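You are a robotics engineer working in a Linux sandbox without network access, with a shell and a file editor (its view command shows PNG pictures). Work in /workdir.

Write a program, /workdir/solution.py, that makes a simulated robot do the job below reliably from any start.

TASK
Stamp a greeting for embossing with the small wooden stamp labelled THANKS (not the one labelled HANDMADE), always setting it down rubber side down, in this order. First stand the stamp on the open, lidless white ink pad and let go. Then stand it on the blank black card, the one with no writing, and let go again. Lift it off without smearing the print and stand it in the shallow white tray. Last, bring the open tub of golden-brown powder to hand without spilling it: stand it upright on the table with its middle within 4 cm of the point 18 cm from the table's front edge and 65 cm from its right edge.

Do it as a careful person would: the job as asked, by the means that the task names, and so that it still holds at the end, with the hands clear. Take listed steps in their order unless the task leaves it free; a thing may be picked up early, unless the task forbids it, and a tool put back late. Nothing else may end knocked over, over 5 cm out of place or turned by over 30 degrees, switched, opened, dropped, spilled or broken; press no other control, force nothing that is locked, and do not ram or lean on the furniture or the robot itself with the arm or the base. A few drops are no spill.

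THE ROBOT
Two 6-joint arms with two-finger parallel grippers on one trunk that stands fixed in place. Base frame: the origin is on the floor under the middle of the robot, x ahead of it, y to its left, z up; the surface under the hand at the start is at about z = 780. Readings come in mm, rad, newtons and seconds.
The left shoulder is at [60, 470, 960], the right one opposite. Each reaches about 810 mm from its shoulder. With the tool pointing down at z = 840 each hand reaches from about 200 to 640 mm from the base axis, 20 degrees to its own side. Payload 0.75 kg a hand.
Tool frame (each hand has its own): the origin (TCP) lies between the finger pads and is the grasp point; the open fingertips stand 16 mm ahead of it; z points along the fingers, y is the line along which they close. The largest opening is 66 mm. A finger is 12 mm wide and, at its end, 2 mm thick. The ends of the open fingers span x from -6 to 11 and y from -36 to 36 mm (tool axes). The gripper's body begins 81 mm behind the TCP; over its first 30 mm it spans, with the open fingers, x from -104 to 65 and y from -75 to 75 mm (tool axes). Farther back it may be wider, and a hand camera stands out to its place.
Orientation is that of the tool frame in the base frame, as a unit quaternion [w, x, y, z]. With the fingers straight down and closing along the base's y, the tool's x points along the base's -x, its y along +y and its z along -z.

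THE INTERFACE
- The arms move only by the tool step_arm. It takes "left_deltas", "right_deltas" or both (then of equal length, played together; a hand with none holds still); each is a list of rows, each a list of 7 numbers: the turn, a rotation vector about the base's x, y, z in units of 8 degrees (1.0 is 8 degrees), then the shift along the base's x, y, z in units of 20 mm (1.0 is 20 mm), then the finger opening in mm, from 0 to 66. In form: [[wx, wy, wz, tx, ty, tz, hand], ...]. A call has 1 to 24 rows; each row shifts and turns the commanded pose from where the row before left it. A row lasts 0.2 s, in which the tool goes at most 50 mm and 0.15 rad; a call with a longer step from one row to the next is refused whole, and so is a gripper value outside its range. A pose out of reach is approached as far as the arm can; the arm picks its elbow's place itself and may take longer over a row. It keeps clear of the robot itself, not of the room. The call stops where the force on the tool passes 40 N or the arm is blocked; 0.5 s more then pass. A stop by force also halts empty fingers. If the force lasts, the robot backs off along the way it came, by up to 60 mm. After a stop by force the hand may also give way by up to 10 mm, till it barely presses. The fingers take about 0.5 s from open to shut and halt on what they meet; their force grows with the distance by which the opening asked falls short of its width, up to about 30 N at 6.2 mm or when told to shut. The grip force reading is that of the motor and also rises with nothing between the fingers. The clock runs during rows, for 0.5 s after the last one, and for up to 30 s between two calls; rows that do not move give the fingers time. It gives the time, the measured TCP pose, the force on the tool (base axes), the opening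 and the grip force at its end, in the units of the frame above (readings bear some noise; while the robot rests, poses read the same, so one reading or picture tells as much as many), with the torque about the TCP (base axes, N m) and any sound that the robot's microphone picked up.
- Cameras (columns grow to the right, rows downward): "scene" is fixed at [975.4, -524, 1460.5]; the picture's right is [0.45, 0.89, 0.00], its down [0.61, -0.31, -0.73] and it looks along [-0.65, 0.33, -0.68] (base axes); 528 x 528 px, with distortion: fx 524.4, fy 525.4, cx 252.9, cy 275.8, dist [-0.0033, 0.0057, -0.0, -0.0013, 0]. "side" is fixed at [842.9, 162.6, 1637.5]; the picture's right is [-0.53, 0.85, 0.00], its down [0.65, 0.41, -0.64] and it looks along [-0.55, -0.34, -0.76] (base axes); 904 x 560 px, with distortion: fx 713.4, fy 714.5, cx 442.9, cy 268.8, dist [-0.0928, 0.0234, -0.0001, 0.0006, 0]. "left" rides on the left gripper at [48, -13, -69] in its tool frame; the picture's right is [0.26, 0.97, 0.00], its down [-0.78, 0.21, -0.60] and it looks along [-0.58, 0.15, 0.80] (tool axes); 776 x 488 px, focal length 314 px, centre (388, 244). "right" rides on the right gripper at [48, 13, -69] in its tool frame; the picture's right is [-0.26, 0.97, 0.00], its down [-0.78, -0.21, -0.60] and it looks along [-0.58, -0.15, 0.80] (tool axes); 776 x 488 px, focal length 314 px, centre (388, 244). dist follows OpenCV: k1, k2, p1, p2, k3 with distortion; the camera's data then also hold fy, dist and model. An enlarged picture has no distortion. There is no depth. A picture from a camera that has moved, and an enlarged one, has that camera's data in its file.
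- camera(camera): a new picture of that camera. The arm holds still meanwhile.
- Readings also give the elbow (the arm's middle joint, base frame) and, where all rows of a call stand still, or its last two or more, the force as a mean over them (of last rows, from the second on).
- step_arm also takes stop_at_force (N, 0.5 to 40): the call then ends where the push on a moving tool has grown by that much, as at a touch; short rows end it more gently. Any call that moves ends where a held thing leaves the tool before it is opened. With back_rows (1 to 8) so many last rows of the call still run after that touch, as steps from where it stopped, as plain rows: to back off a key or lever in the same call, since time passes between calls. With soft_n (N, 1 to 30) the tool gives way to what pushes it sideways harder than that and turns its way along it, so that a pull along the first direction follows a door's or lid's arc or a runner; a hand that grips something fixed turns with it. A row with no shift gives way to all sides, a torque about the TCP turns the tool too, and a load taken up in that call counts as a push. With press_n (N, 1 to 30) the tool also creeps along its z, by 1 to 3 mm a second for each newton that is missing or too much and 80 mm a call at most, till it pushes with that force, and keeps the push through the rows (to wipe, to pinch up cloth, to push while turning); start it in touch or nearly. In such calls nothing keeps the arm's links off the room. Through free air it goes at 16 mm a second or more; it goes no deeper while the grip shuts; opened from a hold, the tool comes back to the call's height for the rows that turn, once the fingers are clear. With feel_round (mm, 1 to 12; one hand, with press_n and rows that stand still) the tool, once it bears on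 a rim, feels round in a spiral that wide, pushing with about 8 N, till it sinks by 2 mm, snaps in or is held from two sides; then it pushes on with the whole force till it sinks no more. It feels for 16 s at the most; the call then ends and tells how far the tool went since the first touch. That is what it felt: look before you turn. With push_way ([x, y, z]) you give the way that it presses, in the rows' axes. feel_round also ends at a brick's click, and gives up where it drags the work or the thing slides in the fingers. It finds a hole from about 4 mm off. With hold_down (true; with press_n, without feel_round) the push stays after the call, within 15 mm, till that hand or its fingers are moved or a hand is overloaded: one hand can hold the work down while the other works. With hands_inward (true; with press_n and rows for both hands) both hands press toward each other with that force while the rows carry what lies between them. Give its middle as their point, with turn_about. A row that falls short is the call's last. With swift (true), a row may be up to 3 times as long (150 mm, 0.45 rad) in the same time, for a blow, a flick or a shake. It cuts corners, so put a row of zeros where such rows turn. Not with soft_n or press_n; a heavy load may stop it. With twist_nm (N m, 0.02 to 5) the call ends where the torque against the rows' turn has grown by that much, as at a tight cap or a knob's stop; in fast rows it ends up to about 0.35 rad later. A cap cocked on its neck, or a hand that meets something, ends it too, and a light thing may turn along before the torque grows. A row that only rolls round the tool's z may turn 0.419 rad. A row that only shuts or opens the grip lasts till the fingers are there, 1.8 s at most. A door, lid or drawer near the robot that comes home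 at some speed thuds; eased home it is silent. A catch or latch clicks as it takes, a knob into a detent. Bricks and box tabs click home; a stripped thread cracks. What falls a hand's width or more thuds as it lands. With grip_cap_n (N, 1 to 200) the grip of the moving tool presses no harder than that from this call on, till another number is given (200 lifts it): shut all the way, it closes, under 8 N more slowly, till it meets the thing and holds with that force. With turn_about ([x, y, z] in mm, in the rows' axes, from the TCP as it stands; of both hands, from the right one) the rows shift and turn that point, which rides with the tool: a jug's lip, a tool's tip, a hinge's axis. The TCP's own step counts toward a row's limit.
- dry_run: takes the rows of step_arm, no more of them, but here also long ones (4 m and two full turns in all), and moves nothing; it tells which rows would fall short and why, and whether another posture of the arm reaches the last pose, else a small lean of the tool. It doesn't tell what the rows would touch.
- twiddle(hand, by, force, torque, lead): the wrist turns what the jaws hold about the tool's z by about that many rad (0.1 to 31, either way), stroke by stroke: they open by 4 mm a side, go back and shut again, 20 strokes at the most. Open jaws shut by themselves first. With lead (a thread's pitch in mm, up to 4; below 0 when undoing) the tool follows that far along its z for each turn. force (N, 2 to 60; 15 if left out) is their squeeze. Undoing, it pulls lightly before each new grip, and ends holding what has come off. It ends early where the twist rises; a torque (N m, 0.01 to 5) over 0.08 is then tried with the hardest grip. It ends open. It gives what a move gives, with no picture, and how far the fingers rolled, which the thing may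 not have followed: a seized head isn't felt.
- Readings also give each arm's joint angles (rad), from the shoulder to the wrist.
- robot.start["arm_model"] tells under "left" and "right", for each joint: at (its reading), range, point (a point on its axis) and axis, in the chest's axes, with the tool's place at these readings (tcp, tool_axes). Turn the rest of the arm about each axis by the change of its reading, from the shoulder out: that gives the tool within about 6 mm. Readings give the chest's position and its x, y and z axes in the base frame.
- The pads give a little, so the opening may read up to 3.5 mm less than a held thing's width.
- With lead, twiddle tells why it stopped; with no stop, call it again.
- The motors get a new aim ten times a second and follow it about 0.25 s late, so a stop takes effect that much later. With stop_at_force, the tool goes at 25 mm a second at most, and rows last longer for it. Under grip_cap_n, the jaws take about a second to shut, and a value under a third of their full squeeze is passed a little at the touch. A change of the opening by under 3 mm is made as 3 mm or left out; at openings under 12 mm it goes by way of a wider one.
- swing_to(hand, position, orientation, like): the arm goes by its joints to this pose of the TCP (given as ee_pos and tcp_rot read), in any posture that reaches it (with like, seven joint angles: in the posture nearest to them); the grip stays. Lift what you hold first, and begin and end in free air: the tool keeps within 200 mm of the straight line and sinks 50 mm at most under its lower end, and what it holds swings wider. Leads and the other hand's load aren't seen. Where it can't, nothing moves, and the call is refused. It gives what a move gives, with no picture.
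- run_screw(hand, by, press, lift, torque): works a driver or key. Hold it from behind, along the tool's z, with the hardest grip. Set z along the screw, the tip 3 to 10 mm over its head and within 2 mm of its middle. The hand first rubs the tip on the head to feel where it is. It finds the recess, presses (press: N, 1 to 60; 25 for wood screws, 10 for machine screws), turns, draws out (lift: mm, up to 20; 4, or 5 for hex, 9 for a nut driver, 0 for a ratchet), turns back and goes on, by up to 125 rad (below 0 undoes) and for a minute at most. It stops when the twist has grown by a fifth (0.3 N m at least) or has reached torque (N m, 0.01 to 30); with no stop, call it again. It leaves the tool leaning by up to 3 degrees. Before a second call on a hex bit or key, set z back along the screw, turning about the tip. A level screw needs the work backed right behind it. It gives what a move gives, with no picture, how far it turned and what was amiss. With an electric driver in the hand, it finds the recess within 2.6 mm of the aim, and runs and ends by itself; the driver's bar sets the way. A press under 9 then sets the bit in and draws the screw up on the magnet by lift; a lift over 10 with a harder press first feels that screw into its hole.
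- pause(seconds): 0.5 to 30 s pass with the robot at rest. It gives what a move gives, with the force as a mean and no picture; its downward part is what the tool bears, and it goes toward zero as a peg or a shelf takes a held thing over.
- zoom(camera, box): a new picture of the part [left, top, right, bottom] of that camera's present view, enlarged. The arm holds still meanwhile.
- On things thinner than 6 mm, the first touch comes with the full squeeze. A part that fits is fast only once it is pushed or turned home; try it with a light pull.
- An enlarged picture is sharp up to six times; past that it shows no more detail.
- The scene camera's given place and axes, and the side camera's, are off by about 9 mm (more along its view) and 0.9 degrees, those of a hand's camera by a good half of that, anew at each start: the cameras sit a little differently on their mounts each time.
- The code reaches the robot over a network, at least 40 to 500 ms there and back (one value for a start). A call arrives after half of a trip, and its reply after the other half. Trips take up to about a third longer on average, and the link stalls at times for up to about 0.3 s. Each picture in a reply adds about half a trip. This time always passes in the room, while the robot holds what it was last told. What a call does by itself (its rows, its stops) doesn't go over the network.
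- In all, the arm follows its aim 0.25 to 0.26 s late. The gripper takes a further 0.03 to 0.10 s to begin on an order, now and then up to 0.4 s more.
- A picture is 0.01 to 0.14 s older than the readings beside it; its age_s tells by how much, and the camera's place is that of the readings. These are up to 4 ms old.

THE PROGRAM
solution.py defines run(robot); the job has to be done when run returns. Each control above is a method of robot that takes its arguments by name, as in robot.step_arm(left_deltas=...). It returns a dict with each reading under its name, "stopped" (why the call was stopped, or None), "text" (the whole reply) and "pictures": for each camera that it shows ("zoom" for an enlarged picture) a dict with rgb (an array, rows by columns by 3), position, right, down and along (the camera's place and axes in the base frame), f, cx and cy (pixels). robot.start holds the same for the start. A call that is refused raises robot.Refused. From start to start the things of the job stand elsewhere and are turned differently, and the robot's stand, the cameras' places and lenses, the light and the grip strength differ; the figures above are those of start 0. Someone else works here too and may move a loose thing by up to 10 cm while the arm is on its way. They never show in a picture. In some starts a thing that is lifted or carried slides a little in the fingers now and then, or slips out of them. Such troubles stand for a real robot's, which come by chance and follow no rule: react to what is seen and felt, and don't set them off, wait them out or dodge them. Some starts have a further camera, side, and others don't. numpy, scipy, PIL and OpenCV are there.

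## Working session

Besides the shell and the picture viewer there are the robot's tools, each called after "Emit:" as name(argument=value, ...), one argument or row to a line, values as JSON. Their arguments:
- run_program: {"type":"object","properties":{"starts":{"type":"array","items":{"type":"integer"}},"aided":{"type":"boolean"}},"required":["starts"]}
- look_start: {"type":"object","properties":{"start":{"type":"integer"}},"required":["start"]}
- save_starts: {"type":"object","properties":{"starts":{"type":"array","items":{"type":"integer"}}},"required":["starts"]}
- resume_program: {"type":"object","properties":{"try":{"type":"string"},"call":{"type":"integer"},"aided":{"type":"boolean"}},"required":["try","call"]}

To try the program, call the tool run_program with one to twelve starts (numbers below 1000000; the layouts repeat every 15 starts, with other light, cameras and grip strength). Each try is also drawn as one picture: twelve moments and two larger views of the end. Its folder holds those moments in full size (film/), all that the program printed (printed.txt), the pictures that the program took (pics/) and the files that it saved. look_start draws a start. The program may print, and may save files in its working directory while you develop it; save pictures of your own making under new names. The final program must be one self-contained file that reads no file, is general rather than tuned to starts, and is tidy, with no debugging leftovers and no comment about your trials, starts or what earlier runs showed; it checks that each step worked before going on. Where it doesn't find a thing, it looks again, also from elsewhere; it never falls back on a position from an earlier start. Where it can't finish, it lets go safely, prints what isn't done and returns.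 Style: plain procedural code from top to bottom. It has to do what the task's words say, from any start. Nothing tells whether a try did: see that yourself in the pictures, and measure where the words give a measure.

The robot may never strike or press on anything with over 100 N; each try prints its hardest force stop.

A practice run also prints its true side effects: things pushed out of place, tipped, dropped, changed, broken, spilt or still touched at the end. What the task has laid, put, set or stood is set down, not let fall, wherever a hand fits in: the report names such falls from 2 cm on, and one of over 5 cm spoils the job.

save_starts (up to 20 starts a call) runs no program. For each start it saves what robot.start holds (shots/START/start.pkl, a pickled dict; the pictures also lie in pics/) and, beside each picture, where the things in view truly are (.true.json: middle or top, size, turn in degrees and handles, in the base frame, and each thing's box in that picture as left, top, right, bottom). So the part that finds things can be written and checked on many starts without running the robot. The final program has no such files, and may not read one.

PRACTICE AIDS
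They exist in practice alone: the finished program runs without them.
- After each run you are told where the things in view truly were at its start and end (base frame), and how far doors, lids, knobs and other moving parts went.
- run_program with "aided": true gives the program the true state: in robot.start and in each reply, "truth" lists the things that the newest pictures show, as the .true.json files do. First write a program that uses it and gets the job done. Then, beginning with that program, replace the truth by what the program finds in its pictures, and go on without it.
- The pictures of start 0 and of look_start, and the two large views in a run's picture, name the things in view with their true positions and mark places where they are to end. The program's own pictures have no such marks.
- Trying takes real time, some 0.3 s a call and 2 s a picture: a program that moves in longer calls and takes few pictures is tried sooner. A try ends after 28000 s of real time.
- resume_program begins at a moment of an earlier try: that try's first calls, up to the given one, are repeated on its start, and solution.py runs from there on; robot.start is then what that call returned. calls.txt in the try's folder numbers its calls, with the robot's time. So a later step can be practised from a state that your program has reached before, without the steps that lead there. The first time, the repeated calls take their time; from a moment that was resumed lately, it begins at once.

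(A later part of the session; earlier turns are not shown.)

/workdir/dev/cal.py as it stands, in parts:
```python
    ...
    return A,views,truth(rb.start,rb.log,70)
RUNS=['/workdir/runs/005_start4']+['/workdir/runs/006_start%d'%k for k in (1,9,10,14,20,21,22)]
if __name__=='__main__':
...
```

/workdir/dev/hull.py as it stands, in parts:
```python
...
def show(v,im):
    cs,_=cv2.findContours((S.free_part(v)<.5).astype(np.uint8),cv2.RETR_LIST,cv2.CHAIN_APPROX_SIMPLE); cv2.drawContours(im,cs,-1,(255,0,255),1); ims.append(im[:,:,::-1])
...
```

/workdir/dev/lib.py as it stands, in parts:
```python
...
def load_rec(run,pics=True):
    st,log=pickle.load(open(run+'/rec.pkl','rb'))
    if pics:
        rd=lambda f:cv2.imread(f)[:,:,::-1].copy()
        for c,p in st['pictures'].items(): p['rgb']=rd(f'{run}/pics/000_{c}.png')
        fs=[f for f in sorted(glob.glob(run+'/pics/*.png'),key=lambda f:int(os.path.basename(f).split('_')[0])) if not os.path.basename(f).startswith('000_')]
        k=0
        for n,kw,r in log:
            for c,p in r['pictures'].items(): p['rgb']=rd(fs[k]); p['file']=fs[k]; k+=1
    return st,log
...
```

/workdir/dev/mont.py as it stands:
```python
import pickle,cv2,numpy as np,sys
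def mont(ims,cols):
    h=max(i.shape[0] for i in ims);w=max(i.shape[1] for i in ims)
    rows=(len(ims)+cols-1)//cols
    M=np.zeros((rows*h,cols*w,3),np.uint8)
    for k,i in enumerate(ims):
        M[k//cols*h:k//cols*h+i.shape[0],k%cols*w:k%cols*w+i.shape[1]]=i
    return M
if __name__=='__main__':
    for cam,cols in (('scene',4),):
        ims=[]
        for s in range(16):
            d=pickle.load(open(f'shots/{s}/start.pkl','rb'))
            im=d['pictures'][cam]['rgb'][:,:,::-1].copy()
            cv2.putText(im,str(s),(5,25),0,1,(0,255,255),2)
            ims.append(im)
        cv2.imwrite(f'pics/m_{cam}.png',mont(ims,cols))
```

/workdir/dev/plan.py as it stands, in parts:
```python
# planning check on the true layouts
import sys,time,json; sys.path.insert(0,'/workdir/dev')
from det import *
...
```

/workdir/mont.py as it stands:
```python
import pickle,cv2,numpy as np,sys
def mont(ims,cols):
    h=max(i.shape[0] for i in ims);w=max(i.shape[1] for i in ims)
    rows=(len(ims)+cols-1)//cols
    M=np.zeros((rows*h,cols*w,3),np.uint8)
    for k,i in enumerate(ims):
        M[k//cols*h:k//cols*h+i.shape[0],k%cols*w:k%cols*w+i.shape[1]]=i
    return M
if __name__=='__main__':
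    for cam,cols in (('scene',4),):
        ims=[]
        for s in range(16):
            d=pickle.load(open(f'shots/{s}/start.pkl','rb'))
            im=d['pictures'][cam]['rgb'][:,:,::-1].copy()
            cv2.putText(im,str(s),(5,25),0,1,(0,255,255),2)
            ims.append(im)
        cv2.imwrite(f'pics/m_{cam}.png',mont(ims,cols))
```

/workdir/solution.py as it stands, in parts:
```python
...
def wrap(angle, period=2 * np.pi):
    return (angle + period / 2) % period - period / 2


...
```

```bash
cd /workdir && cat > dev/build.sh <<'EOF'
#!/bin/bash
# dev build: sources with debug lines + wrapper
cd /workdir; cat src/*.py "$@" dev/wrap.py > solution.py; python3 -m pyflakes solution.py 2>/dev/null; python3 -c "import ast;ast.parse(open('/workdir/solution.py').read())"; wc -l solution.py
EOF
chmod +x dev/build.sh; dev/build.sh
```

```text
1233 solution.py
```

Emit:
run_program(
  starts=[0,4],
  aided=true,
)

```text
start 0: the program ran to its end; ended at 390 s after 268 calls; force stops 0; side effects: none; picture: runs/008_start0/film.png
truly, at the start (base frame, mm): thanks wood stamp middle [398.0, -374.0, 793.0], turned -87.0 degrees; clear ink pad middle [306.0, -257.0, 787.0], turned -61.0 degrees; blank black card middle [400.0, -120.0, 780.0], its own corners [[365.0, -81.0, 780.0], [369.0, -163.0, 780.0], [435.0, -159.0, 780.0], [431.0, -77.0, 780.0]], 100% lying open; powder catch tray middle [332.0, 49.0, 791.0], turned -5.0 degrees; champagne powder tub middle [648.0, -350.0, 807.0], turned -72.0 degrees; table front strip top [375.0, -250.0, 780.0], turned -90.0 degrees; thank you stamp middle [600.0, 19.0, 788.0], turned -90.0 degrees; left clip middle [632.0, -302.0, 822.0], turned to 62.0 degrees (shut 0.0, open 95.0); right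 clip middle [665.0, -400.0, 816.0], turned to 96.0 degrees (shut 0.0, open 95.0); love stamp middle [618.0, 27.0, 788.0], turned -90.0 degrees; dandelion seed stamp middle [618.0, -44.0, 788.0], turned -90.0 degrees; powder spoon middle [550.0, -635.0, 787.0], turned 82.0 degrees; big dandelion stamp middle [629.0, -31.0, 788.0], turned -90.0 degrees; second dandelion stamp middle [630.0, -12.0, 788.0], turned -90.0 degrees; clear stamp sheet middle [658.0, 17.0, 786.0], turned -66.0 degrees; blank cream card middle [565.0, 250.0, 780.0], its own corners [[535.0, 297.0, 780.0], [529.0, 207.0, 780.0], [595.0, 203.0, 780.0], [601.0, 292.0, 780.0]], 100% lying open
truly, at the end (base frame, mm): thanks wood stamp middle [404.0, -371.0, 793.0], turned -86.0 degrees; clear ink pad middle [306.0, -257.0, 787.0], turned -61.0 degrees; blank black card middle [400.0, -120.0, 780.0], its own corners [[365.0, -81.0, 780.0], [369.0, -163.0, 780.0], [435.0, -159.0, 780.0], [431.0, -77.0, 780.0]], 100% lying open; powder catch tray middle [332.0, 49.0, 791.0], turned -5.0 degrees; champagne powder tub middle [648.0, -350.0, 807.0], turned -72.0 degrees; table front strip top [375.0, -250.0, 780.0], turned -90.0 degrees; powder spoon middle [550.0, -635.0, 787.0], turned 82.0 degrees; kraft gift tag middle [560.0, 365.0, 780.0], its own corners [[535.0, 391.0, 780.0], [540.0, 321.0, 780.0], [586.0, 325.0, 780.0], [581.0, 394.0, 780.0]], 100% lying open; blank cream card middle [565.0, 250.0, 780.0], its own corners [[535.0, 297.0, 780.0], [529.0, 207.0, 780.0], [595.0, 203.0, 780.0], [601.0, 292.0, 780.0]], 100% lying open; right clip middle [665.0, -400.0, 816.0], turned to 96.0 degrees (shut 0.0, open 95.0); left clip middle [632.0, -302.0, 822.0], turned to 62.0 degrees (shut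 0.0, open 95.0); heat tool switch middle [625.0, -754.0, 835.0], slid to 0.0 (shut 0.0, open 8.0)
truly, parts that move: left clip turns from 0 (shut) to 95 (open) degrees: 62 at the start, 62 to 62 on the way, 62 at the end; right clip turns from 0 (shut) to 95 (open) degrees: 96 at the start, 96 to 96 on the way, 96 at the end; heat tool switch slides from 0 (shut) to 8 (open) mm: 0 at the start, 0 to 0 on the way, 0 at the end
Not done: the stamp did not get onto the pad, and the later steps are left out.

start 4: the program ran to its end; ended at 464 s after 275 calls; force stops 0; side effects: none; picture: runs/008_start4/film.png
truly, at the start (base frame, mm): thanks wood stamp middle [489.0, -222.0, 793.0], turned -13.0 degrees; clear ink pad middle [340.0, -116.0, 787.0], turned 66.0 degrees; blank black card middle [450.0, -70.0, 780.0], its own corners [[415.0, -31.0, 780.0], [419.0, -113.0, 780.0], [485.0, -109.0, 780.0], [481.0, -27.0, 780.0]], 100% lying open; powder catch tray middle [465.0, 160.0, 791.0], turned 68.0 degrees; champagne powder tub middle [689.0, -335.0, 807.0], turned 151.0 degrees; table front strip top [425.0, -200.0, 780.0], turned -90.0 degrees; right clip middle [643.0, -309.0, 816.0], turned to 96.0 degrees (shut 0.0, open 95.0); thank you stamp middle [650.0, 69.0, 788.0], turned -90.0 degrees; left clip middle [733.0, -360.0, 822.0], turned to 62.0 degrees (shut 0.0, open 95.0); powder spoon middle [600.0, -585.0, 787.0], turned 82.0 degrees; love stamp middle [668.0, 77.0, 788.0], turned -90.0 degrees; big dandelion stamp middle [679.0, 19.0, 788.0], turned -90.0 degrees; second dandelion stamp middle [680.0, 38.0, 788.0], turned -90.0 degrees; clear stamp sheet middle [708.0, 67.0, 786.0], turned -66.0 degrees; wish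 stamp middle [726.0, 101.0, 788.0], turned -90.0 degrees; blank cream card middle [615.0, 300.0, 780.0], its own corners [[585.0, 347.0, 780.0], [579.0, 257.0, 780.0], [645.0, 253.0, 780.0], [651.0, 343.0, 780.0]], 100% lying open
truly, at the end (base frame, mm): thanks wood stamp middle [503.0, -216.0, 793.0], turned -14.0 degrees; clear ink pad middle [340.0, -116.0, 787.0], turned 66.0 degrees; blank black card middle [450.0, -70.0, 780.0], its own corners [[415.0, -31.0, 780.0], [419.0, -113.0, 780.0], [485.0, -109.0, 780.0], [481.0, -27.0, 780.0]], 100% lying open; powder catch tray middle [465.0, 160.0, 791.0], turned 68.0 degrees; champagne powder tub middle [689.0, -335.0, 807.0], turned 151.0 degrees; table front strip top [425.0, -200.0, 780.0], turned -90.0 degrees; kraft gift tag middle [610.0, 415.0, 780.0], its own corners [[585.0, 441.0, 780.0], [590.0, 371.0, 780.0], [636.0, 375.0, 780.0], [631.0, 445.0, 780.0]], 100% lying open; powder spoon middle [600.0, -585.0, 787.0], turned 82.0 degrees; white gift tag middle [610.0, 525.0, 780.0], its own corners [[590.0, 555.0, 780.0], [583.0, 485.0, 780.0], [629.0, 481.0, 780.0], [635.0, 551.0, 780.0]], 100% lying open; blank cream card middle [615.0, 300.0, 780.0], its own corners [[585.0, 347.0, 780.0], [579.0, 257.0, 780.0], [645.0, 253.0, 780.0], [651.0, 343.0, 780.0]], 100% lying open; right clip middle [643.0, -309.0, 816.0], turned to 96.0 degrees (shut 0.0, open 95.0)
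truly, parts that move: right clip turns from 0 (shut) to 95 (open) degrees: 96 at the start, 96 to 96 on the way, 96 at the end; left clip turns from 0 (shut) to 95 (open) degrees: 62 at the start, 62 to 62 on the way, 62 at the end; heat tool switch slides from 0 (shut) to 8 (open) mm: 0 at the start, 0 to 0 on the way, 0 at the end
Not done: the stamp did not get onto the pad, and the later steps are left out.
```

```bash
cd /workdir && head -48 runs/008_start0/dbg.txt; head -34 runs/008_start4/dbg.txt | tail -26
```

```text
[42 t=59] right [-0.67  0.05  0.15  1.17  0.4  -2.88] [ 0.57 -0.86  0.9 ] [-0.02  2.91  7.48]
[42 t=59] left [-0.05 -0.14 -0.27 -0.91 -0.38 -2.72] [-0.57  0.86 -1.64] [2.75 0.2  2.23]
[42 t=59] find stamp 0.984 [ 396.84 -375.2   805.53]
[42 t=59] find pad 0.954 1.0 [ 306. -258.  795.] 119.0
[42 t=59] find card 0.997 1.0 [ 400.  -122.   780.4] 93.0
[42 t=59] find tray 0.977 1.0 [334.  48. 801.] 175.5
[42 t=59] find tub 0.897 1.0 [ 652. -354.  822.] 19.0
[42 t=59] goal [ 418.76 -401.42  780.  ]
[42 t=59] plan pad 1.179 ('right', np.float64(-86.62307790552126), np.float64(0.0), 50.0)
[47 t=98] label 0.993 [ 396.73 -376.34  805.81] -87.224 0.409
[47 t=98] centre [ 0.32  0.92 59.02] 0.541
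[49 t=100] label 0.977 [ 396.48 -376.55  805.63] -87.296 1.212
[49 t=100] centre [ 1.65  0.74 22.61] 0.122
[51 t=102] label 0.98 [ 396.66 -376.63  806.12] -87.143 0.58
[51 t=102] centre [ 2.34  1.32 -0.19] 0.465
[53 t=103] label 0.976 [ 396.75 -376.59  805.81] -87.142 0.567
[53 t=103] centre [ 3.45 -0.42 -1.2 ] 0.425
[55 t=105] label 0.976 [ 396.5  -376.61  806.12] -87.1 0.428
[55 t=105] centre [ 1.14 -1.62 -0.63] 0.038
[57 t=106] label 0.977 [ 396.46 -376.58  805.97] -87.154 0.54
[57 t=106] centre [ 1.49  0.3  -0.56] 0.082
[61 t=110] closed 26.9
[61 t=110] # grasped TRUE [398.0, -374.0, 793.0] -87.0 1
[63 t=112] label 0.958 [ 398.83 -376.41  813.22] -87.202 1.448
[63 t=112] slid [-0.07 -0.53 -0.09] [ 0.03 -1.26  0.13] 26.9
[68 t=119] label 0.739 [ 288.46 -225.85  851.56] -71.759 53.441
[68 t=119] # delivered False TRUE [288.0, -225.0, 837.0] -61.0 1
[75 t=131] touch [ 3.02  0.05 -0.05] short 4.951
[81 t=138] label 0.991 [ 399.94 -374.92  806.06] -86.649 0.511
[81 t=138] # released TRUE [401.0, -373.0, 793.0] -87.0 0
[85 t=144] find pad 0.97 1.0 [ 304. -258.  795.] 119.0
[85 t=144] plan pad 1.18 ('right', np.float64(-86.64922296135445), np.float64(0.0), 50.0)
[89 t=150] label 0.994 [ 400.11 -374.84  805.86] -86.856 0.492
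[89 t=150] centre [-0.9  -1.22 60.14] 0.128
[91 t=153] label 0.979 [ 400.25 -375.11  805.76] -86.921 1.091
[91 t=153] centre [-0.12  0.84 21.55] 0.404
[93 t=154] label 0.975 [ 400.14 -374.97  806.04] -86.738 0.551
[93 t=154] centre [ 2.27  0.51 -1.98] 0.707
[97 t=159] closed 26.9
[97 t=159] # grasped TRUE [400.0, -372.0, 793.0] -87.0 0
[99 t=161] label 0.96 [ 402.84 -373.98  815.3 ] -87.562 1.092
[99 t=161] slid [-0.26 -1.51 -0.09] [-0.58 -1.17 -0.57] 26.9
[104 t=168] label 0.739 [ 286.91 -227.85  850.1 ] -71.849 53.734
[104 t=168] # delivered False TRUE [287.0, -227.0, 835.0] -61.0 1
[112 t=180] touch [ 0.64  0.87 -0.22] short 4.779
[118 t=187] label 0.989 [ 400.9  -373.88  806.09] -86.372 0.543
[118 t=187] # released TRUE [402.0, -372.0, 793.0] -86.0 0
[122 t=193] find pad 0.97 1.0 [ 306. -258.  795.] 118.0
[42 t=69] plan pad 1.164 ('right', np.float64(-12.647861191816295), np.float64(0.0), 50.0)
[47 t=109] label 0.991 [ 486.77 -218.78  804.99] -12.589 1.744
[47 t=109] centre [ 2.29 -0.53 57.12] 0.031
[51 t=114] label 0.981 [ 486.73 -218.72  805.75] -12.534 0.725
[51 t=114] centre [-0.03  0.07 19.6 ] 0.22
[53 t=116] label 0.979 [ 486.44 -218.64  805.99] -12.715 0.18
[53 t=116] centre [0.36 0.18 1.03] 0.027
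[57 t=122] closed 27.0
[57 t=122] # grasped TRUE [489.0, -223.0, 793.0] -13.0 0
[59 t=124] label 0.977 [ 486.84 -219.39  807.73] -12.595 0.714
[59 t=124] slid [ 0.41 -1.32 -0.48] [ 0.27 -0.53  0.04] 27.0
[64 t=134] label 0.838 [ 322.91 -145.43  848.9 ] 67.068 2.635
[64 t=134] # delivered False TRUE [325.0, -149.0, 837.0] 66.0 0
[71 t=149] touch [3.19 0.86 1.6 ] short 6.6
[77 t=157] label 0.988 [ 490.94 -218.07  805.62] -12.385 0.751
[77 t=157] # released TRUE [493.0, -221.0, 793.0] -13.0 0
[81 t=163] find pad 0.968 1.0 [ 336. -114.  795.] 66.5
[81 t=163] plan pad 1.163 ('right', np.float64(-12.386950069994295), np.float64(0.0), 50.0)
[85 t=169] label 0.992 [ 491.32 -218.2   804.68] -12.27 1.744
[85 t=169] centre [-3.84 -0.88 59.12] 0.211
[87 t=172] label 0.981 [ 491.08 -217.94  805.77] -12.297 0.516
[87 t=172] centre [-0.43  1.61 18.79] 0.21
[89 t=174] label 0.98 [ 491.05 -217.88  806.07] -12.454 0.22
[89 t=174] centre [-1.   -0.39  0.22] 0.439
[93 t=179] closed 27.0
[93 t=179] # grasped TRUE [493.0, -221.0, 793.0] -13.0 0
```

```bash
cd /workdir && cat > dev/show.py <<'EOF'
# show.py run idx... : pictures by log index (nearest picture at or before)
import sys; sys.path.insert(0,'/workdir/dev')
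from mont import *
from lib import *
run='/workdir/runs/'+sys.argv[1]; st,log=load_rec(run); ims=[]
for i in map(int,sys.argv[2:]):
    while not log[i-1][2]['pictures']: i-=1
    im=list(log[i-1][2]['pictures'].values())[0]['rgb'][:,:,::-1].copy(); cv2.putText(im,str(i),(5,25),0,.9,(0,255,255),2); ims.append(im)
cols=min(len(ims),3) if len(ims)!=4 else 2; M=mont(ims,cols); f=min(1,1700/M.shape[1])
cv2.imwrite('/workdir/pics/v.png',cv2.resize(M,None,fx=f,fy=f,interpolation=cv2.INTER_AREA))
EOF
python3 dev/show.py 008_start0 47 57 63 68 81 85
```

```text
(no output)
```

View /workdir/pics/v.png

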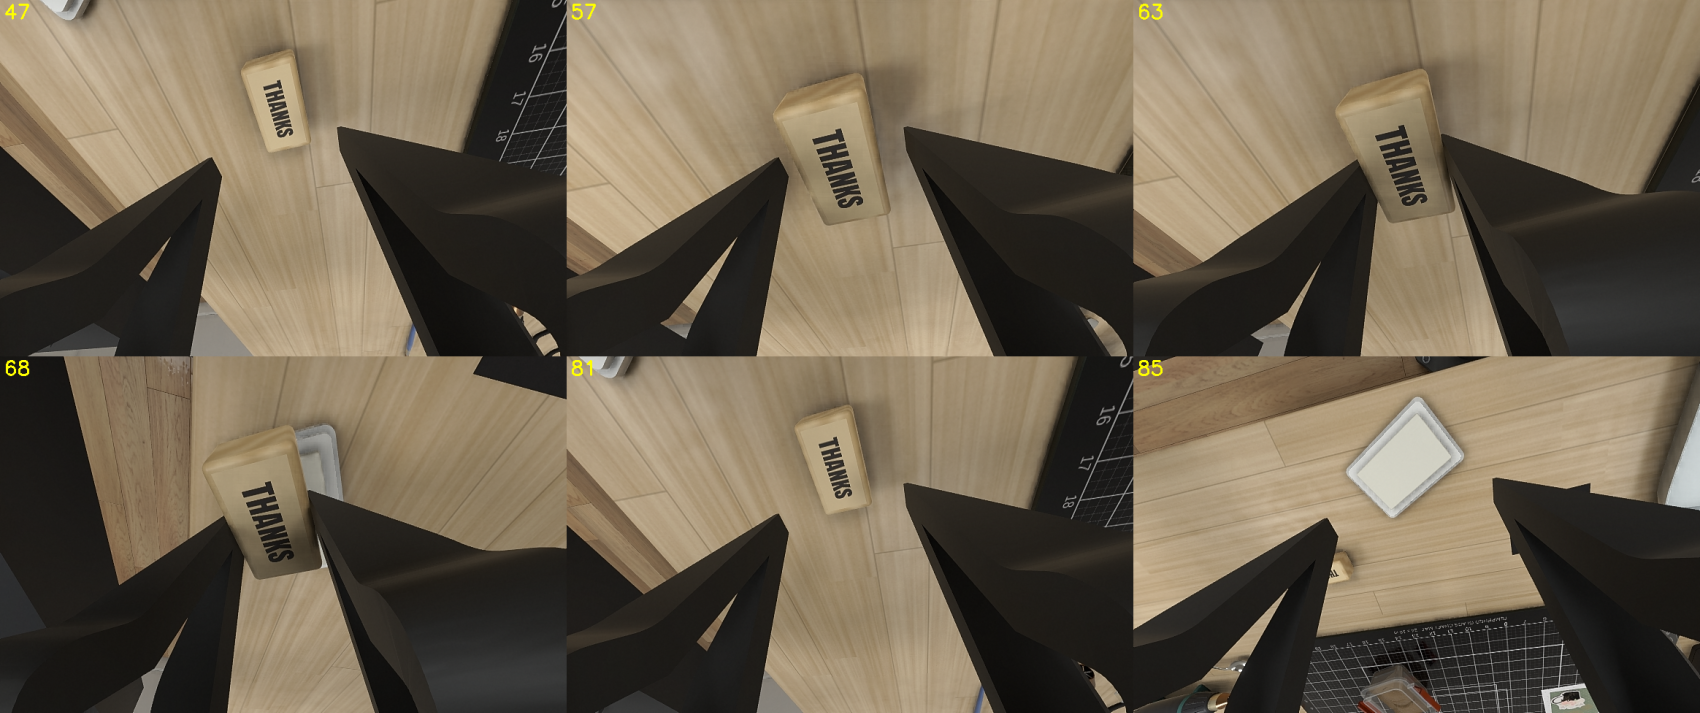

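```bash
cd /workdir && wc -l src/*.py dev/*.py && cat src/a_head.py src/b_geom.py
```

```text
    78 src/a_head.py
   273 src/b_geom.py
   208 src/c_cam.py
   221 src/d_see.py
   410 src/e_act.py
    62 dev/ba0.py
    92 dev/ba1.py
    32 dev/base.py
    29 dev/cal.py
    18 dev/col.py
    13 dev/cov.py
    15 dev/det.py
    14 dev/det2.py
    24 dev/e1.py
    13 dev/e2.py
    21 dev/e3.py
    71 dev/fing.py
    44 dev/fitm.py
    13 dev/hull.py
    19 dev/lag.py
    34 dev/lib.py
    24 dev/meas.py
    14 dev/meas2.py
    17 dev/mont.py
    21 dev/mos.py
    12 dev/mos2.py
    15 dev/padv.py
    25 dev/plan.py
     7 dev/q1.py
    10 dev/show.py
    10 dev/showlog.py
    12 dev/t1.py
    16 dev/t2.py
    29 dev/t3.py
    12 dev/tubv.py
    43 dev/wrap.py
  1971 total
"""Ink the THANKS stamp, print the black card, lay the stamp in the tray, fetch the powder.

The hand cameras first survey the table. Those pictures also calibrate the arms:
the fingertips fix each camera on its hand, and the wood grain, matched from
picture to picture, gives the offsets of the joints. Every grasp and every
setting down is then aimed from close by and checked afterwards.

Lengths are in mm and angles in rad. A pose is a pair (position, rotation matrix).
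"""
from types import SimpleNamespace

import cv2
import numpy as np
from scipy.ndimage import map_coordinates
from scipy.optimize import least_squares, minimize

DEG = np.pi / 180
UP = np.array([0.0, 0.0, 1.0])
TABLE_Z = 780.0
WORK_MIDDLE, WORK_SPAN = (500.0, -100.0), (340.0, 560.0)
GOAL_FROM_FRONT, GOAL_FROM_RIGHT, GOAL_RADIUS = 180.0, 650.0, 40.0

# The gripper: full opening, and the middle of the fingers' end edge in tool axes.
WIDE_OPEN = 66.0
TIP = np.array([3.7, 0.0, 14.9])
# Outline edges of a finger (end, back, front); y counts outward from half the opening.
FINGER_EDGES = np.array([[[7.12, -0.24, 14.9], [0.36, -0.24, 14.9]],
                         [[-1.83, -0.06, 12.9], [-9.78, 2.05, -10.1]],
                         [[9.03, 2.62, 12.9], [13.13, 11.11, -7.1]]])
FINGER_HULL = np.array([[10, -1.5, 16.5], [-3, -1.5, 16.5], [10, 3, 16.5], [-3, 3, 16.5],
                        [17, 1, -22], [-16, 1, -22], [17, 19, -22], [-16, 19, -22],
                        [29, 4, -60], [-30, 4, -60], [29, 38, -60], [-30, 38, -60]], float)
# Outer corners of the hand's camera and body.
HAND_CORNERS = np.array([[70, -35, -54], [70, 35, -54], [60, -35, -92], [60, 35, -92], [70, 0, -54],
                         [-104, -40, -81], [-104, 40, -81], [-104, 0, -81], [0, -75, -81], [0, 75, -81]], float)

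# The arms: dead travel of each joint's friction, its least step, and how far the wrist may be sent.
JOINT_PLAY = np.array([7.0, 26.0, 13.0, 8.0, 8.0, 6.0]) / 1000
JOINT_STEP = np.array([0.8, 1.0, 1.5, 2.5, 2.5, 3.0]) / 1000
MAX_REACH = 582.0
PARK = {"left": (330.0, 420.0, 1020.0), "right": (330.0, -480.0, 1020.0)}
# Viewpoints of the survey: x, y, z, heading and outward tilt (degrees).
SURVEY = {"right": [(320, -480, 1030, -10, -27), (390, -640, 1030, -45, -10), (340, -800, 1000, -70, -15),
                    (400, -600, 910, -70, 0), (400, -430, 890, 30, 10), (540, -400, 1020, 10, 5),
                    (520, -230, 1000, 20, 10), (370, -160, 1010, 15, -20), (310, -230, 1010, 5, -27),
                    (400, -130, 1000, 70, 0), (380, -100, 900, 50, 20), (400, -230, 890, -20, 0)],
          "left": [(320, 330, 1030, 0, -27), (440, 250, 1020, -10, -10), (310, 90, 990, -20, -22),
                   (400, 100, 1000, -80, 0), (390, -30, 910, -55, 25), (340, 40, 900, -20, 5),
                   (420, 200, 900, -60, 0)]}

# The things. Each has its own axes: x along its length, z up, the origin in the middle of its top.
STAMP_SIZE, STAMP_HEIGHT = (50.0, 28.0), 26.0
TUB_RIM, TUB_CORNER, TUB_HEIGHT = (100.0, 67.0), 12.0, 42.0
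# For each thing: outline, height of its top and of the face to stand the stamp on, and the size of that face.
THINGS = {"stamp": SimpleNamespace(size=STAMP_SIZE, top=STAMP_HEIGHT),
          "pad": SimpleNamespace(size=(98.0, 68.0), top=15.0, floor=15.0, room=(77.0, 47.0)),
          "card": SimpleNamespace(size=(82.0, 66.0), top=0.4, floor=0.4, room=(82.0, 66.0)),
          "tray": SimpleNamespace(size=(189.0, 140.0), top=21.0, floor=3.0, room=(135.0, 88.0)),
          "tub": SimpleNamespace(size=(110.0, 126.0), top=TUB_HEIGHT)}
# How they look from above: a height, and zones (colour, least share of it, outline, hole) that must all fit.
LOOKS = {"pad": (11.0, [("blank", 0.6, (70, 41), None), ("white", 0.5, (94, 64), (70, 41)),
                        ("cool", 0.1, (94, 64), (80, 50)), ("not white", 0.5, (122, 92), (102, 72))]),
         "card": (0.0, [("black", 0.5, (79, 63), None), ("not black", 0.5, (103, 87), (85, 69))]),
         "tray": (19.0, [("white", 0.5, (183, 134), None), ("white", 0.5, (183, 134), (160, 110)),
                         ("not white", 0.5, (215, 166), (193, 144))]),
         "tub": (30.0, [("powder", 0.4, (88, 55), None), ("not powder", 0.5, (124, 90), (98, 65)),
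                        ("red", 0.05, (50, 122), (60, 90))])}
# The outlines of the letters T, H, A (with its hole), N, K and S on the label, as x, y in tenths of a mm.
LETTERS = [[-116, 46, -158, 46, -158, 29, -146, 29, -146, -46, -127, -46, -127, 29, -116, 29],
           [-110, 46, -110, -46, -91, -46, -91, -5, -82, -5, -82, -46, -62, -46, -62, 46, -82, 46, -82, 13,
            -91, 13, -91, 46],
           [-47, 46, -56, -46, -38, -46, -37, -31, -26, -31, -24, -46, -6, -46, -15, 46],
           [-31, 30, -27, -16, -35, -16],
           [1, 46, 1, -46, 20, -46, 20, -3, 29, -46, 48, -46, 48, 46, 30, 46, 29, 6, 21, 46],
           [57, 46, 57, -46, 76, -46, 76, -4, 87, -46, 106, -46, 93, 3, 104, 46, 85, 46, 76, 12, 76, 46],
           [128, 48, 118, 45, 112, 40, 108, 33, 108, 21, 113, 7, 134, -14, 136, -27, 132, -30, 127, -28,
            126, -12, 108, -12, 108, -27, 115, -42, 124, -46, 136, -47, 145, -44, 150, -39, 154, -27,
            154, -13, 149, -1, 129, 19, 126, 27, 128, 31, 133, 31, 135, 20, 153, 20, 152, 35, 147, 43, 138, 47]]

# ---------------------------------------------------------------- geometry

def turn(vector):
    return cv2.Rodrigues(np.asarray(vector, float))[0]


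def turn_vector(rotation):
    angle = np.arccos(np.clip((np.trace(rotation) - 1) / 2, -1, 1))
    skew = (rotation - rotation.T)[[2, 0, 1], [1, 2, 0]] / 2
    return skew / max(np.sinc(angle / np.pi), 1e-9)


def about_z(angle):
    c, s = np.cos(angle), np.sin(angle)
    return np.array([[c, -s, 0], [s, c, 0], [0, 0, 1.0]])


def about_y(angle):
    c, s = np.cos(angle), np.sin(angle)
    return np.array([[c, 0, s], [0, 1.0, 0], [-s, 0, c]])


def wrap(angle, period=2 * np.pi):
    return (angle + period / 2) % period - period / 2


def compose(a, b):
    return a[0] + a[1] @ b[0], a[1] @ b[1]


def inverse(pose):
    return -pose[1].T @ pose[0], pose[1].T


def placed(pose, points):
    return pose[0] + points @ pose[1].T


def raised(pose, height):
    return pose[0] + height * UP, pose[1]


def backed(pose, distance):
    return pose[0] - distance * pose[1][:, 2], pose[1]


def hand_rotation(heading, tilt=0.0):
    """Fingers down, closing across the heading, their tips swung out along it by tilt."""
    return about_z(heading) @ about_y(np.pi - tilt)


def heading_of(rotation):
    return np.arctan2(-rotation[0, 1], rotation[1, 1])


def lean_of(rotation):
    return np.arccos(np.clip(rotation[2, 2], -1, 1))


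def box_points(size, z_range):
    return np.array([[x * size[0] / 2, y * size[1] / 2, z] for x in (-1, 1) for y in (-1, 1) for z in z_range])


def outline_distance(x, y, size, corner=0.0):
    """Signed distance from a rounded rectangle about the origin; below zero inside."""
    dx, dy = np.abs(x) - size[0] / 2 + corner, np.abs(y) - size[1] / 2 + corner
    return np.hypot(np.maximum(dx, 0), np.maximum(dy, 0)) + np.minimum(np.maximum(dx, dy), 0) - corner


def ramp(value, zero_at, one_at):
    return np.clip((value - zero_at) / (one_at - zero_at), 0, 1)


# ---------------------------------------------------------------- the arms

def forward(arm, q):
    upper = about_z(q[0]) @ about_y(q[1])
    fore = upper @ about_y(q[2])
    tool = fore @ about_z(q[3]) @ about_y(q[4]) @ about_z(q[5])
    return arm.shoulder + np.c_[upper[:, 2], fore[:, 2], tool[:, 2]] @ arm.links, tool


def joints(arm, pose):
    """Waist, shoulder, elbow and the three wrist angles for a pose, with the elbow up."""
    upper, fore, hand = arm.links
    wrist = pose[0] - hand * pose[1][:, 2] - arm.shoulder
    bend = np.arccos(np.clip((wrist @ wrist - upper ** 2 - fore ** 2) / (2 * upper * fore), -1, 1))
    waist = np.arctan2(wrist[1], wrist[0])
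    lean = np.arctan2(np.hypot(*wrist[:2]), wrist[2]) - np.arctan2(fore * np.sin(bend), upper + fore * np.cos(bend))
    rest = (about_z(waist) @ about_y(lean + bend)).T @ pose[1]
    return np.array([waist, lean, bend, np.arctan2(rest[1, 2], rest[0, 2]), lean_of(rest),
                     np.arctan2(rest[2, 1], -rest[2, 0])])


def true_pose(arm, q):
    position, rotation = forward(arm, q + arm.offsets[:6])
    return position + arm.offsets[6:], rotation


def joints_for(arm, pose):
    return joints(arm, (pose[0] - arm.offsets[6:], pose[1])) - arm.offsets[:6]


def read_pose(reply, side):
    w, *axis = reply[side + "_tcp_rot"]
    length = np.linalg.norm(axis)
    return np.array(reply[side + "_ee_pos"], float), turn(np.array(axis) / length * 2 * np.arctan2(length, w))


def camera_pose(picture):
    u, _, v = np.linalg.svd(np.c_[picture["right"], picture["down"], picture["along"]])
    return np.array(picture["position"], float), u @ v


def finger_hulls(opening):
    return [(FINGER_HULL + [0, opening / 2, 0]) * [1, sign, 1] for sign in (-1, 1)]


def new_arm(robot, side):
    start, model = robot.start, robot.start["arm_model"][side]
    chain = np.array([model["point"][1], model["point"][3], model["point"][5], model["tcp"]])
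    pose = read_pose(start, side)
    mount = compose(inverse(pose), camera_pose(start["pictures"][side]))
    arm = SimpleNamespace(robot=robot, side=side, shoulder=chain[0] + start["chest position"],
                          links=np.linalg.norm(np.diff(chain, axis=0), axis=1), offsets=np.zeros(9),
                          given_mount=mount, mount=mount, wood=None, load=None, grip=WIDE_OPEN,
                          width=start[side + "_gripper_width"], lag=np.array([-JOINT_PLAY, JOINT_PLAY]) / 2)
    arm.q = joints(arm, pose)
    arm.aim = arm.q.copy()
    return arm


def hand_pose(arm):
    return true_pose(arm, arm.q)


def strain(arm, pose):
    """How awkward a pose is for the arm; infinite where it should not be sent."""
    wrist = pose[0] - arm.links[2] * pose[1][:, 2] - arm.shoulder - arm.offsets[6:]
    reach = np.linalg.norm(wrist)
    q = np.abs(joints_for(arm, pose))
    heading = abs(heading_of(pose[1]))
    if not 230 < reach < MAX_REACH or q[3] > 1.5 or not 0.3 < q[4] < 2.05 or q[5] > 2.7 or heading > 125 * DEG:
        return np.inf
    return 3 * ramp(reach, 545, MAX_REACH) ** 2 + 2 * ramp(q[4], 0.6, 0.3) + 2 * ramp(heading, 80 * DEG, 125 * DEG)


def send(arm, aims):
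    """Play the joint aims as one row each. False if the robot stopped on the way."""
    rows, last = [], forward(arm, arm.aim)
    for aim in aims:
        pose = forward(arm, aim)
        shift, spin = pose[0] - last[0], turn_vector(pose[1] @ last[1].T)
        parts = int(max(np.linalg.norm(shift) / 48, np.linalg.norm(spin) / 0.145)) + 1
        rows += [[*(spin / parts / (8 * DEG)).tolist(), *(shift / parts / 20).tolist(), float(arm.grip)]] * parts
        last = pose
    for first in range(0, len(rows), 24):
        reply = arm.robot.step_arm(**{arm.side + "_deltas": rows[first:first + 24]})
        arm.q = joints(arm, read_pose(reply, arm.side))
        arm.width = reply[arm.side + "_gripper_width"]
        if reply["stopped"]:
            arm.aim = arm.q - arm.lag.mean(axis=0)
            return False
    arm.aim = aims[-1]
    return True


def follow(arm, path, learn=True):
    """Lead the joints along a path, each aimed ahead by the lag that its friction causes."""
    aims, aim, anchor, way = [], arm.aim, arm.q, np.zeros(6)
    for q in path:
        moving = np.abs(q - anchor) > JOINT_STEP
        way = np.where(moving, np.sign(q - anchor), way)
        anchor = np.where(moving, q, anchor)
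        aim = np.where(way == 0, aim, q - np.where(way > 0, *arm.lag))
        aims.append(aim)
    if not send(arm, aims + [aim] * 2):
        return False
    if learn:
        arm.lag += 0.7 * np.clip(arm.q - path[-1], -0.015, 0.015) * (way != 0) * np.where([way > 0, way < 0], 1, 0.5)
        play = np.clip(arm.lag[1] - arm.lag[0], 0.5 * JOINT_PLAY, 1.6 * JOINT_PLAY)
        arm.lag = np.where(way < 0, [arm.lag[1] - play, arm.lag[1]], [arm.lag[0], arm.lag[0] + play])
    return True


def between(arm, start, end, share):
    """A pose on the way: the wrist goes straight as seen from above and the hand turns past 'ahead'."""
    swing = heading_of(end[1]) - heading_of(start[1])
    rest = turn_vector(about_z(-swing) @ end[1] @ start[1].T)
    rotation = about_z(share * swing) @ turn(share * rest) @ start[1]
    bulge = arm.links[2] * (rotation[:, 2] - (1 - share) * start[1][:, 2] - share * end[1][:, 2])
    return (1 - share) * start[0] + share * end[0] + bulge * [1, 1, 0], rotation


def gap(start, end):
    """Distance and angle between two poses."""
    swing = heading_of(end[1]) - heading_of(start[1])
    rest = turn_vector(about_z(-swing) @ end[1] @ start[1].T)
    return np.linalg.norm(end[0] - start[0]), np.hypot(swing, np.linalg.norm(rest))


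def glide(arm, pose, pace=30.0):
    """One move to a pose, at pace mm a row. False if the robot stopped."""
    start = hand_pose(arm)
    distance, angle = gap(start, pose)
    count = int(max(distance, angle * 270) / pace) + 1
    return follow(arm, [joints_for(arm, between(arm, start, pose, (k + 1) / count)) for k in range(count)])


def settle(arm, pose, within=2.0, pace=10.0, tries=5):
    """Go to a pose and correct until the hand is there. False if it stays clearly off."""
    for attempt in range(tries):
        distance, angle = gap(hand_pose(arm), pose)
        if distance < within and angle < within * DEG:
            return True
        if (attempt > 2 and distance > within + 8) or not glide(arm, pose, pace):
            return False
    return gap(hand_pose(arm), pose)[0] < within + 2


def nod(arm, z):
    """Send the hand to a height by the shoulder alone, so that it keeps its line. False if the robot stopped."""
    start = hand_pose(arm)[0]
    angle = (start[2] - z) / np.hypot(*(start - arm.shoulder)[:2])
    count = int(abs(start[2] - z) / 3) + 1
    return follow(arm, [arm.q + [0, angle * (k + 1) / count, 0, 0, 0, 0] for k in range(count)], learn=False)


def relax(arm):
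    """Aim the joints where they are, so that the hand pushes on nothing."""
    send(arm, [arm.q - arm.lag.mean(axis=0)])


def set_grip(arm, *openings):
    for opening in openings:
        arm.grip = opening
        send(arm, [arm.aim])


def travel(arm, pose, over=TABLE_Z + 100):
    """Take the empty hand to a pose, no lower than 'over' while it goes sideways."""
    for _ in range(3):
        here = hand_pose(arm)
        distance, angle = gap((here[0] * [1, 1, 0], here[1]), (pose[0] * [1, 1, 0], pose[1]))
        stops = [pose]
        if distance > 25 or angle > 15 * DEG:
            stops = ([raised(here, over - here[0][2])] * int(here[0][2] < over - 10)
                     + [raised(pose, over - pose[0][2])] * int(pose[0][2] < over - 10) + stops)
        if all(glide(arm, stop) for stop in stops):
            return True
    return False


def park(arm):
    pose = np.array(PARK[arm.side]), hand_rotation(0)
    if gap(hand_pose(arm), pose)[0] > 40:
        travel(arm, pose)



def viewpoint(arm, point, distance):
    """The easiest pose from which the hand's camera has a point in clear view at this distance."""
    sight = about_y(-(20 if arm.load is None else 11) * DEG) @ [0, -arm.mount[0][1] / 120, 1]
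    bearing, now = np.arctan2(*(point - arm.shoulder)[1::-1]), heading_of(hand_pose(arm)[1])
    best = np.inf, None
    for heading in bearing + np.arange(-40, 41, 20) * DEG:
        for tilt in np.arange(-30, 41, 10) * DEG:
            rotation = hand_rotation(heading, tilt)
            pose = point - rotation @ (arm.mount[0] + distance * sight), rotation
            cost = strain(arm, pose) + 4 * (tilt + 5 * DEG) ** 2 + 0.3 * abs(heading - now)
            best = min(best, (cost, pose), key=lambda option: option[0])
    return best
```

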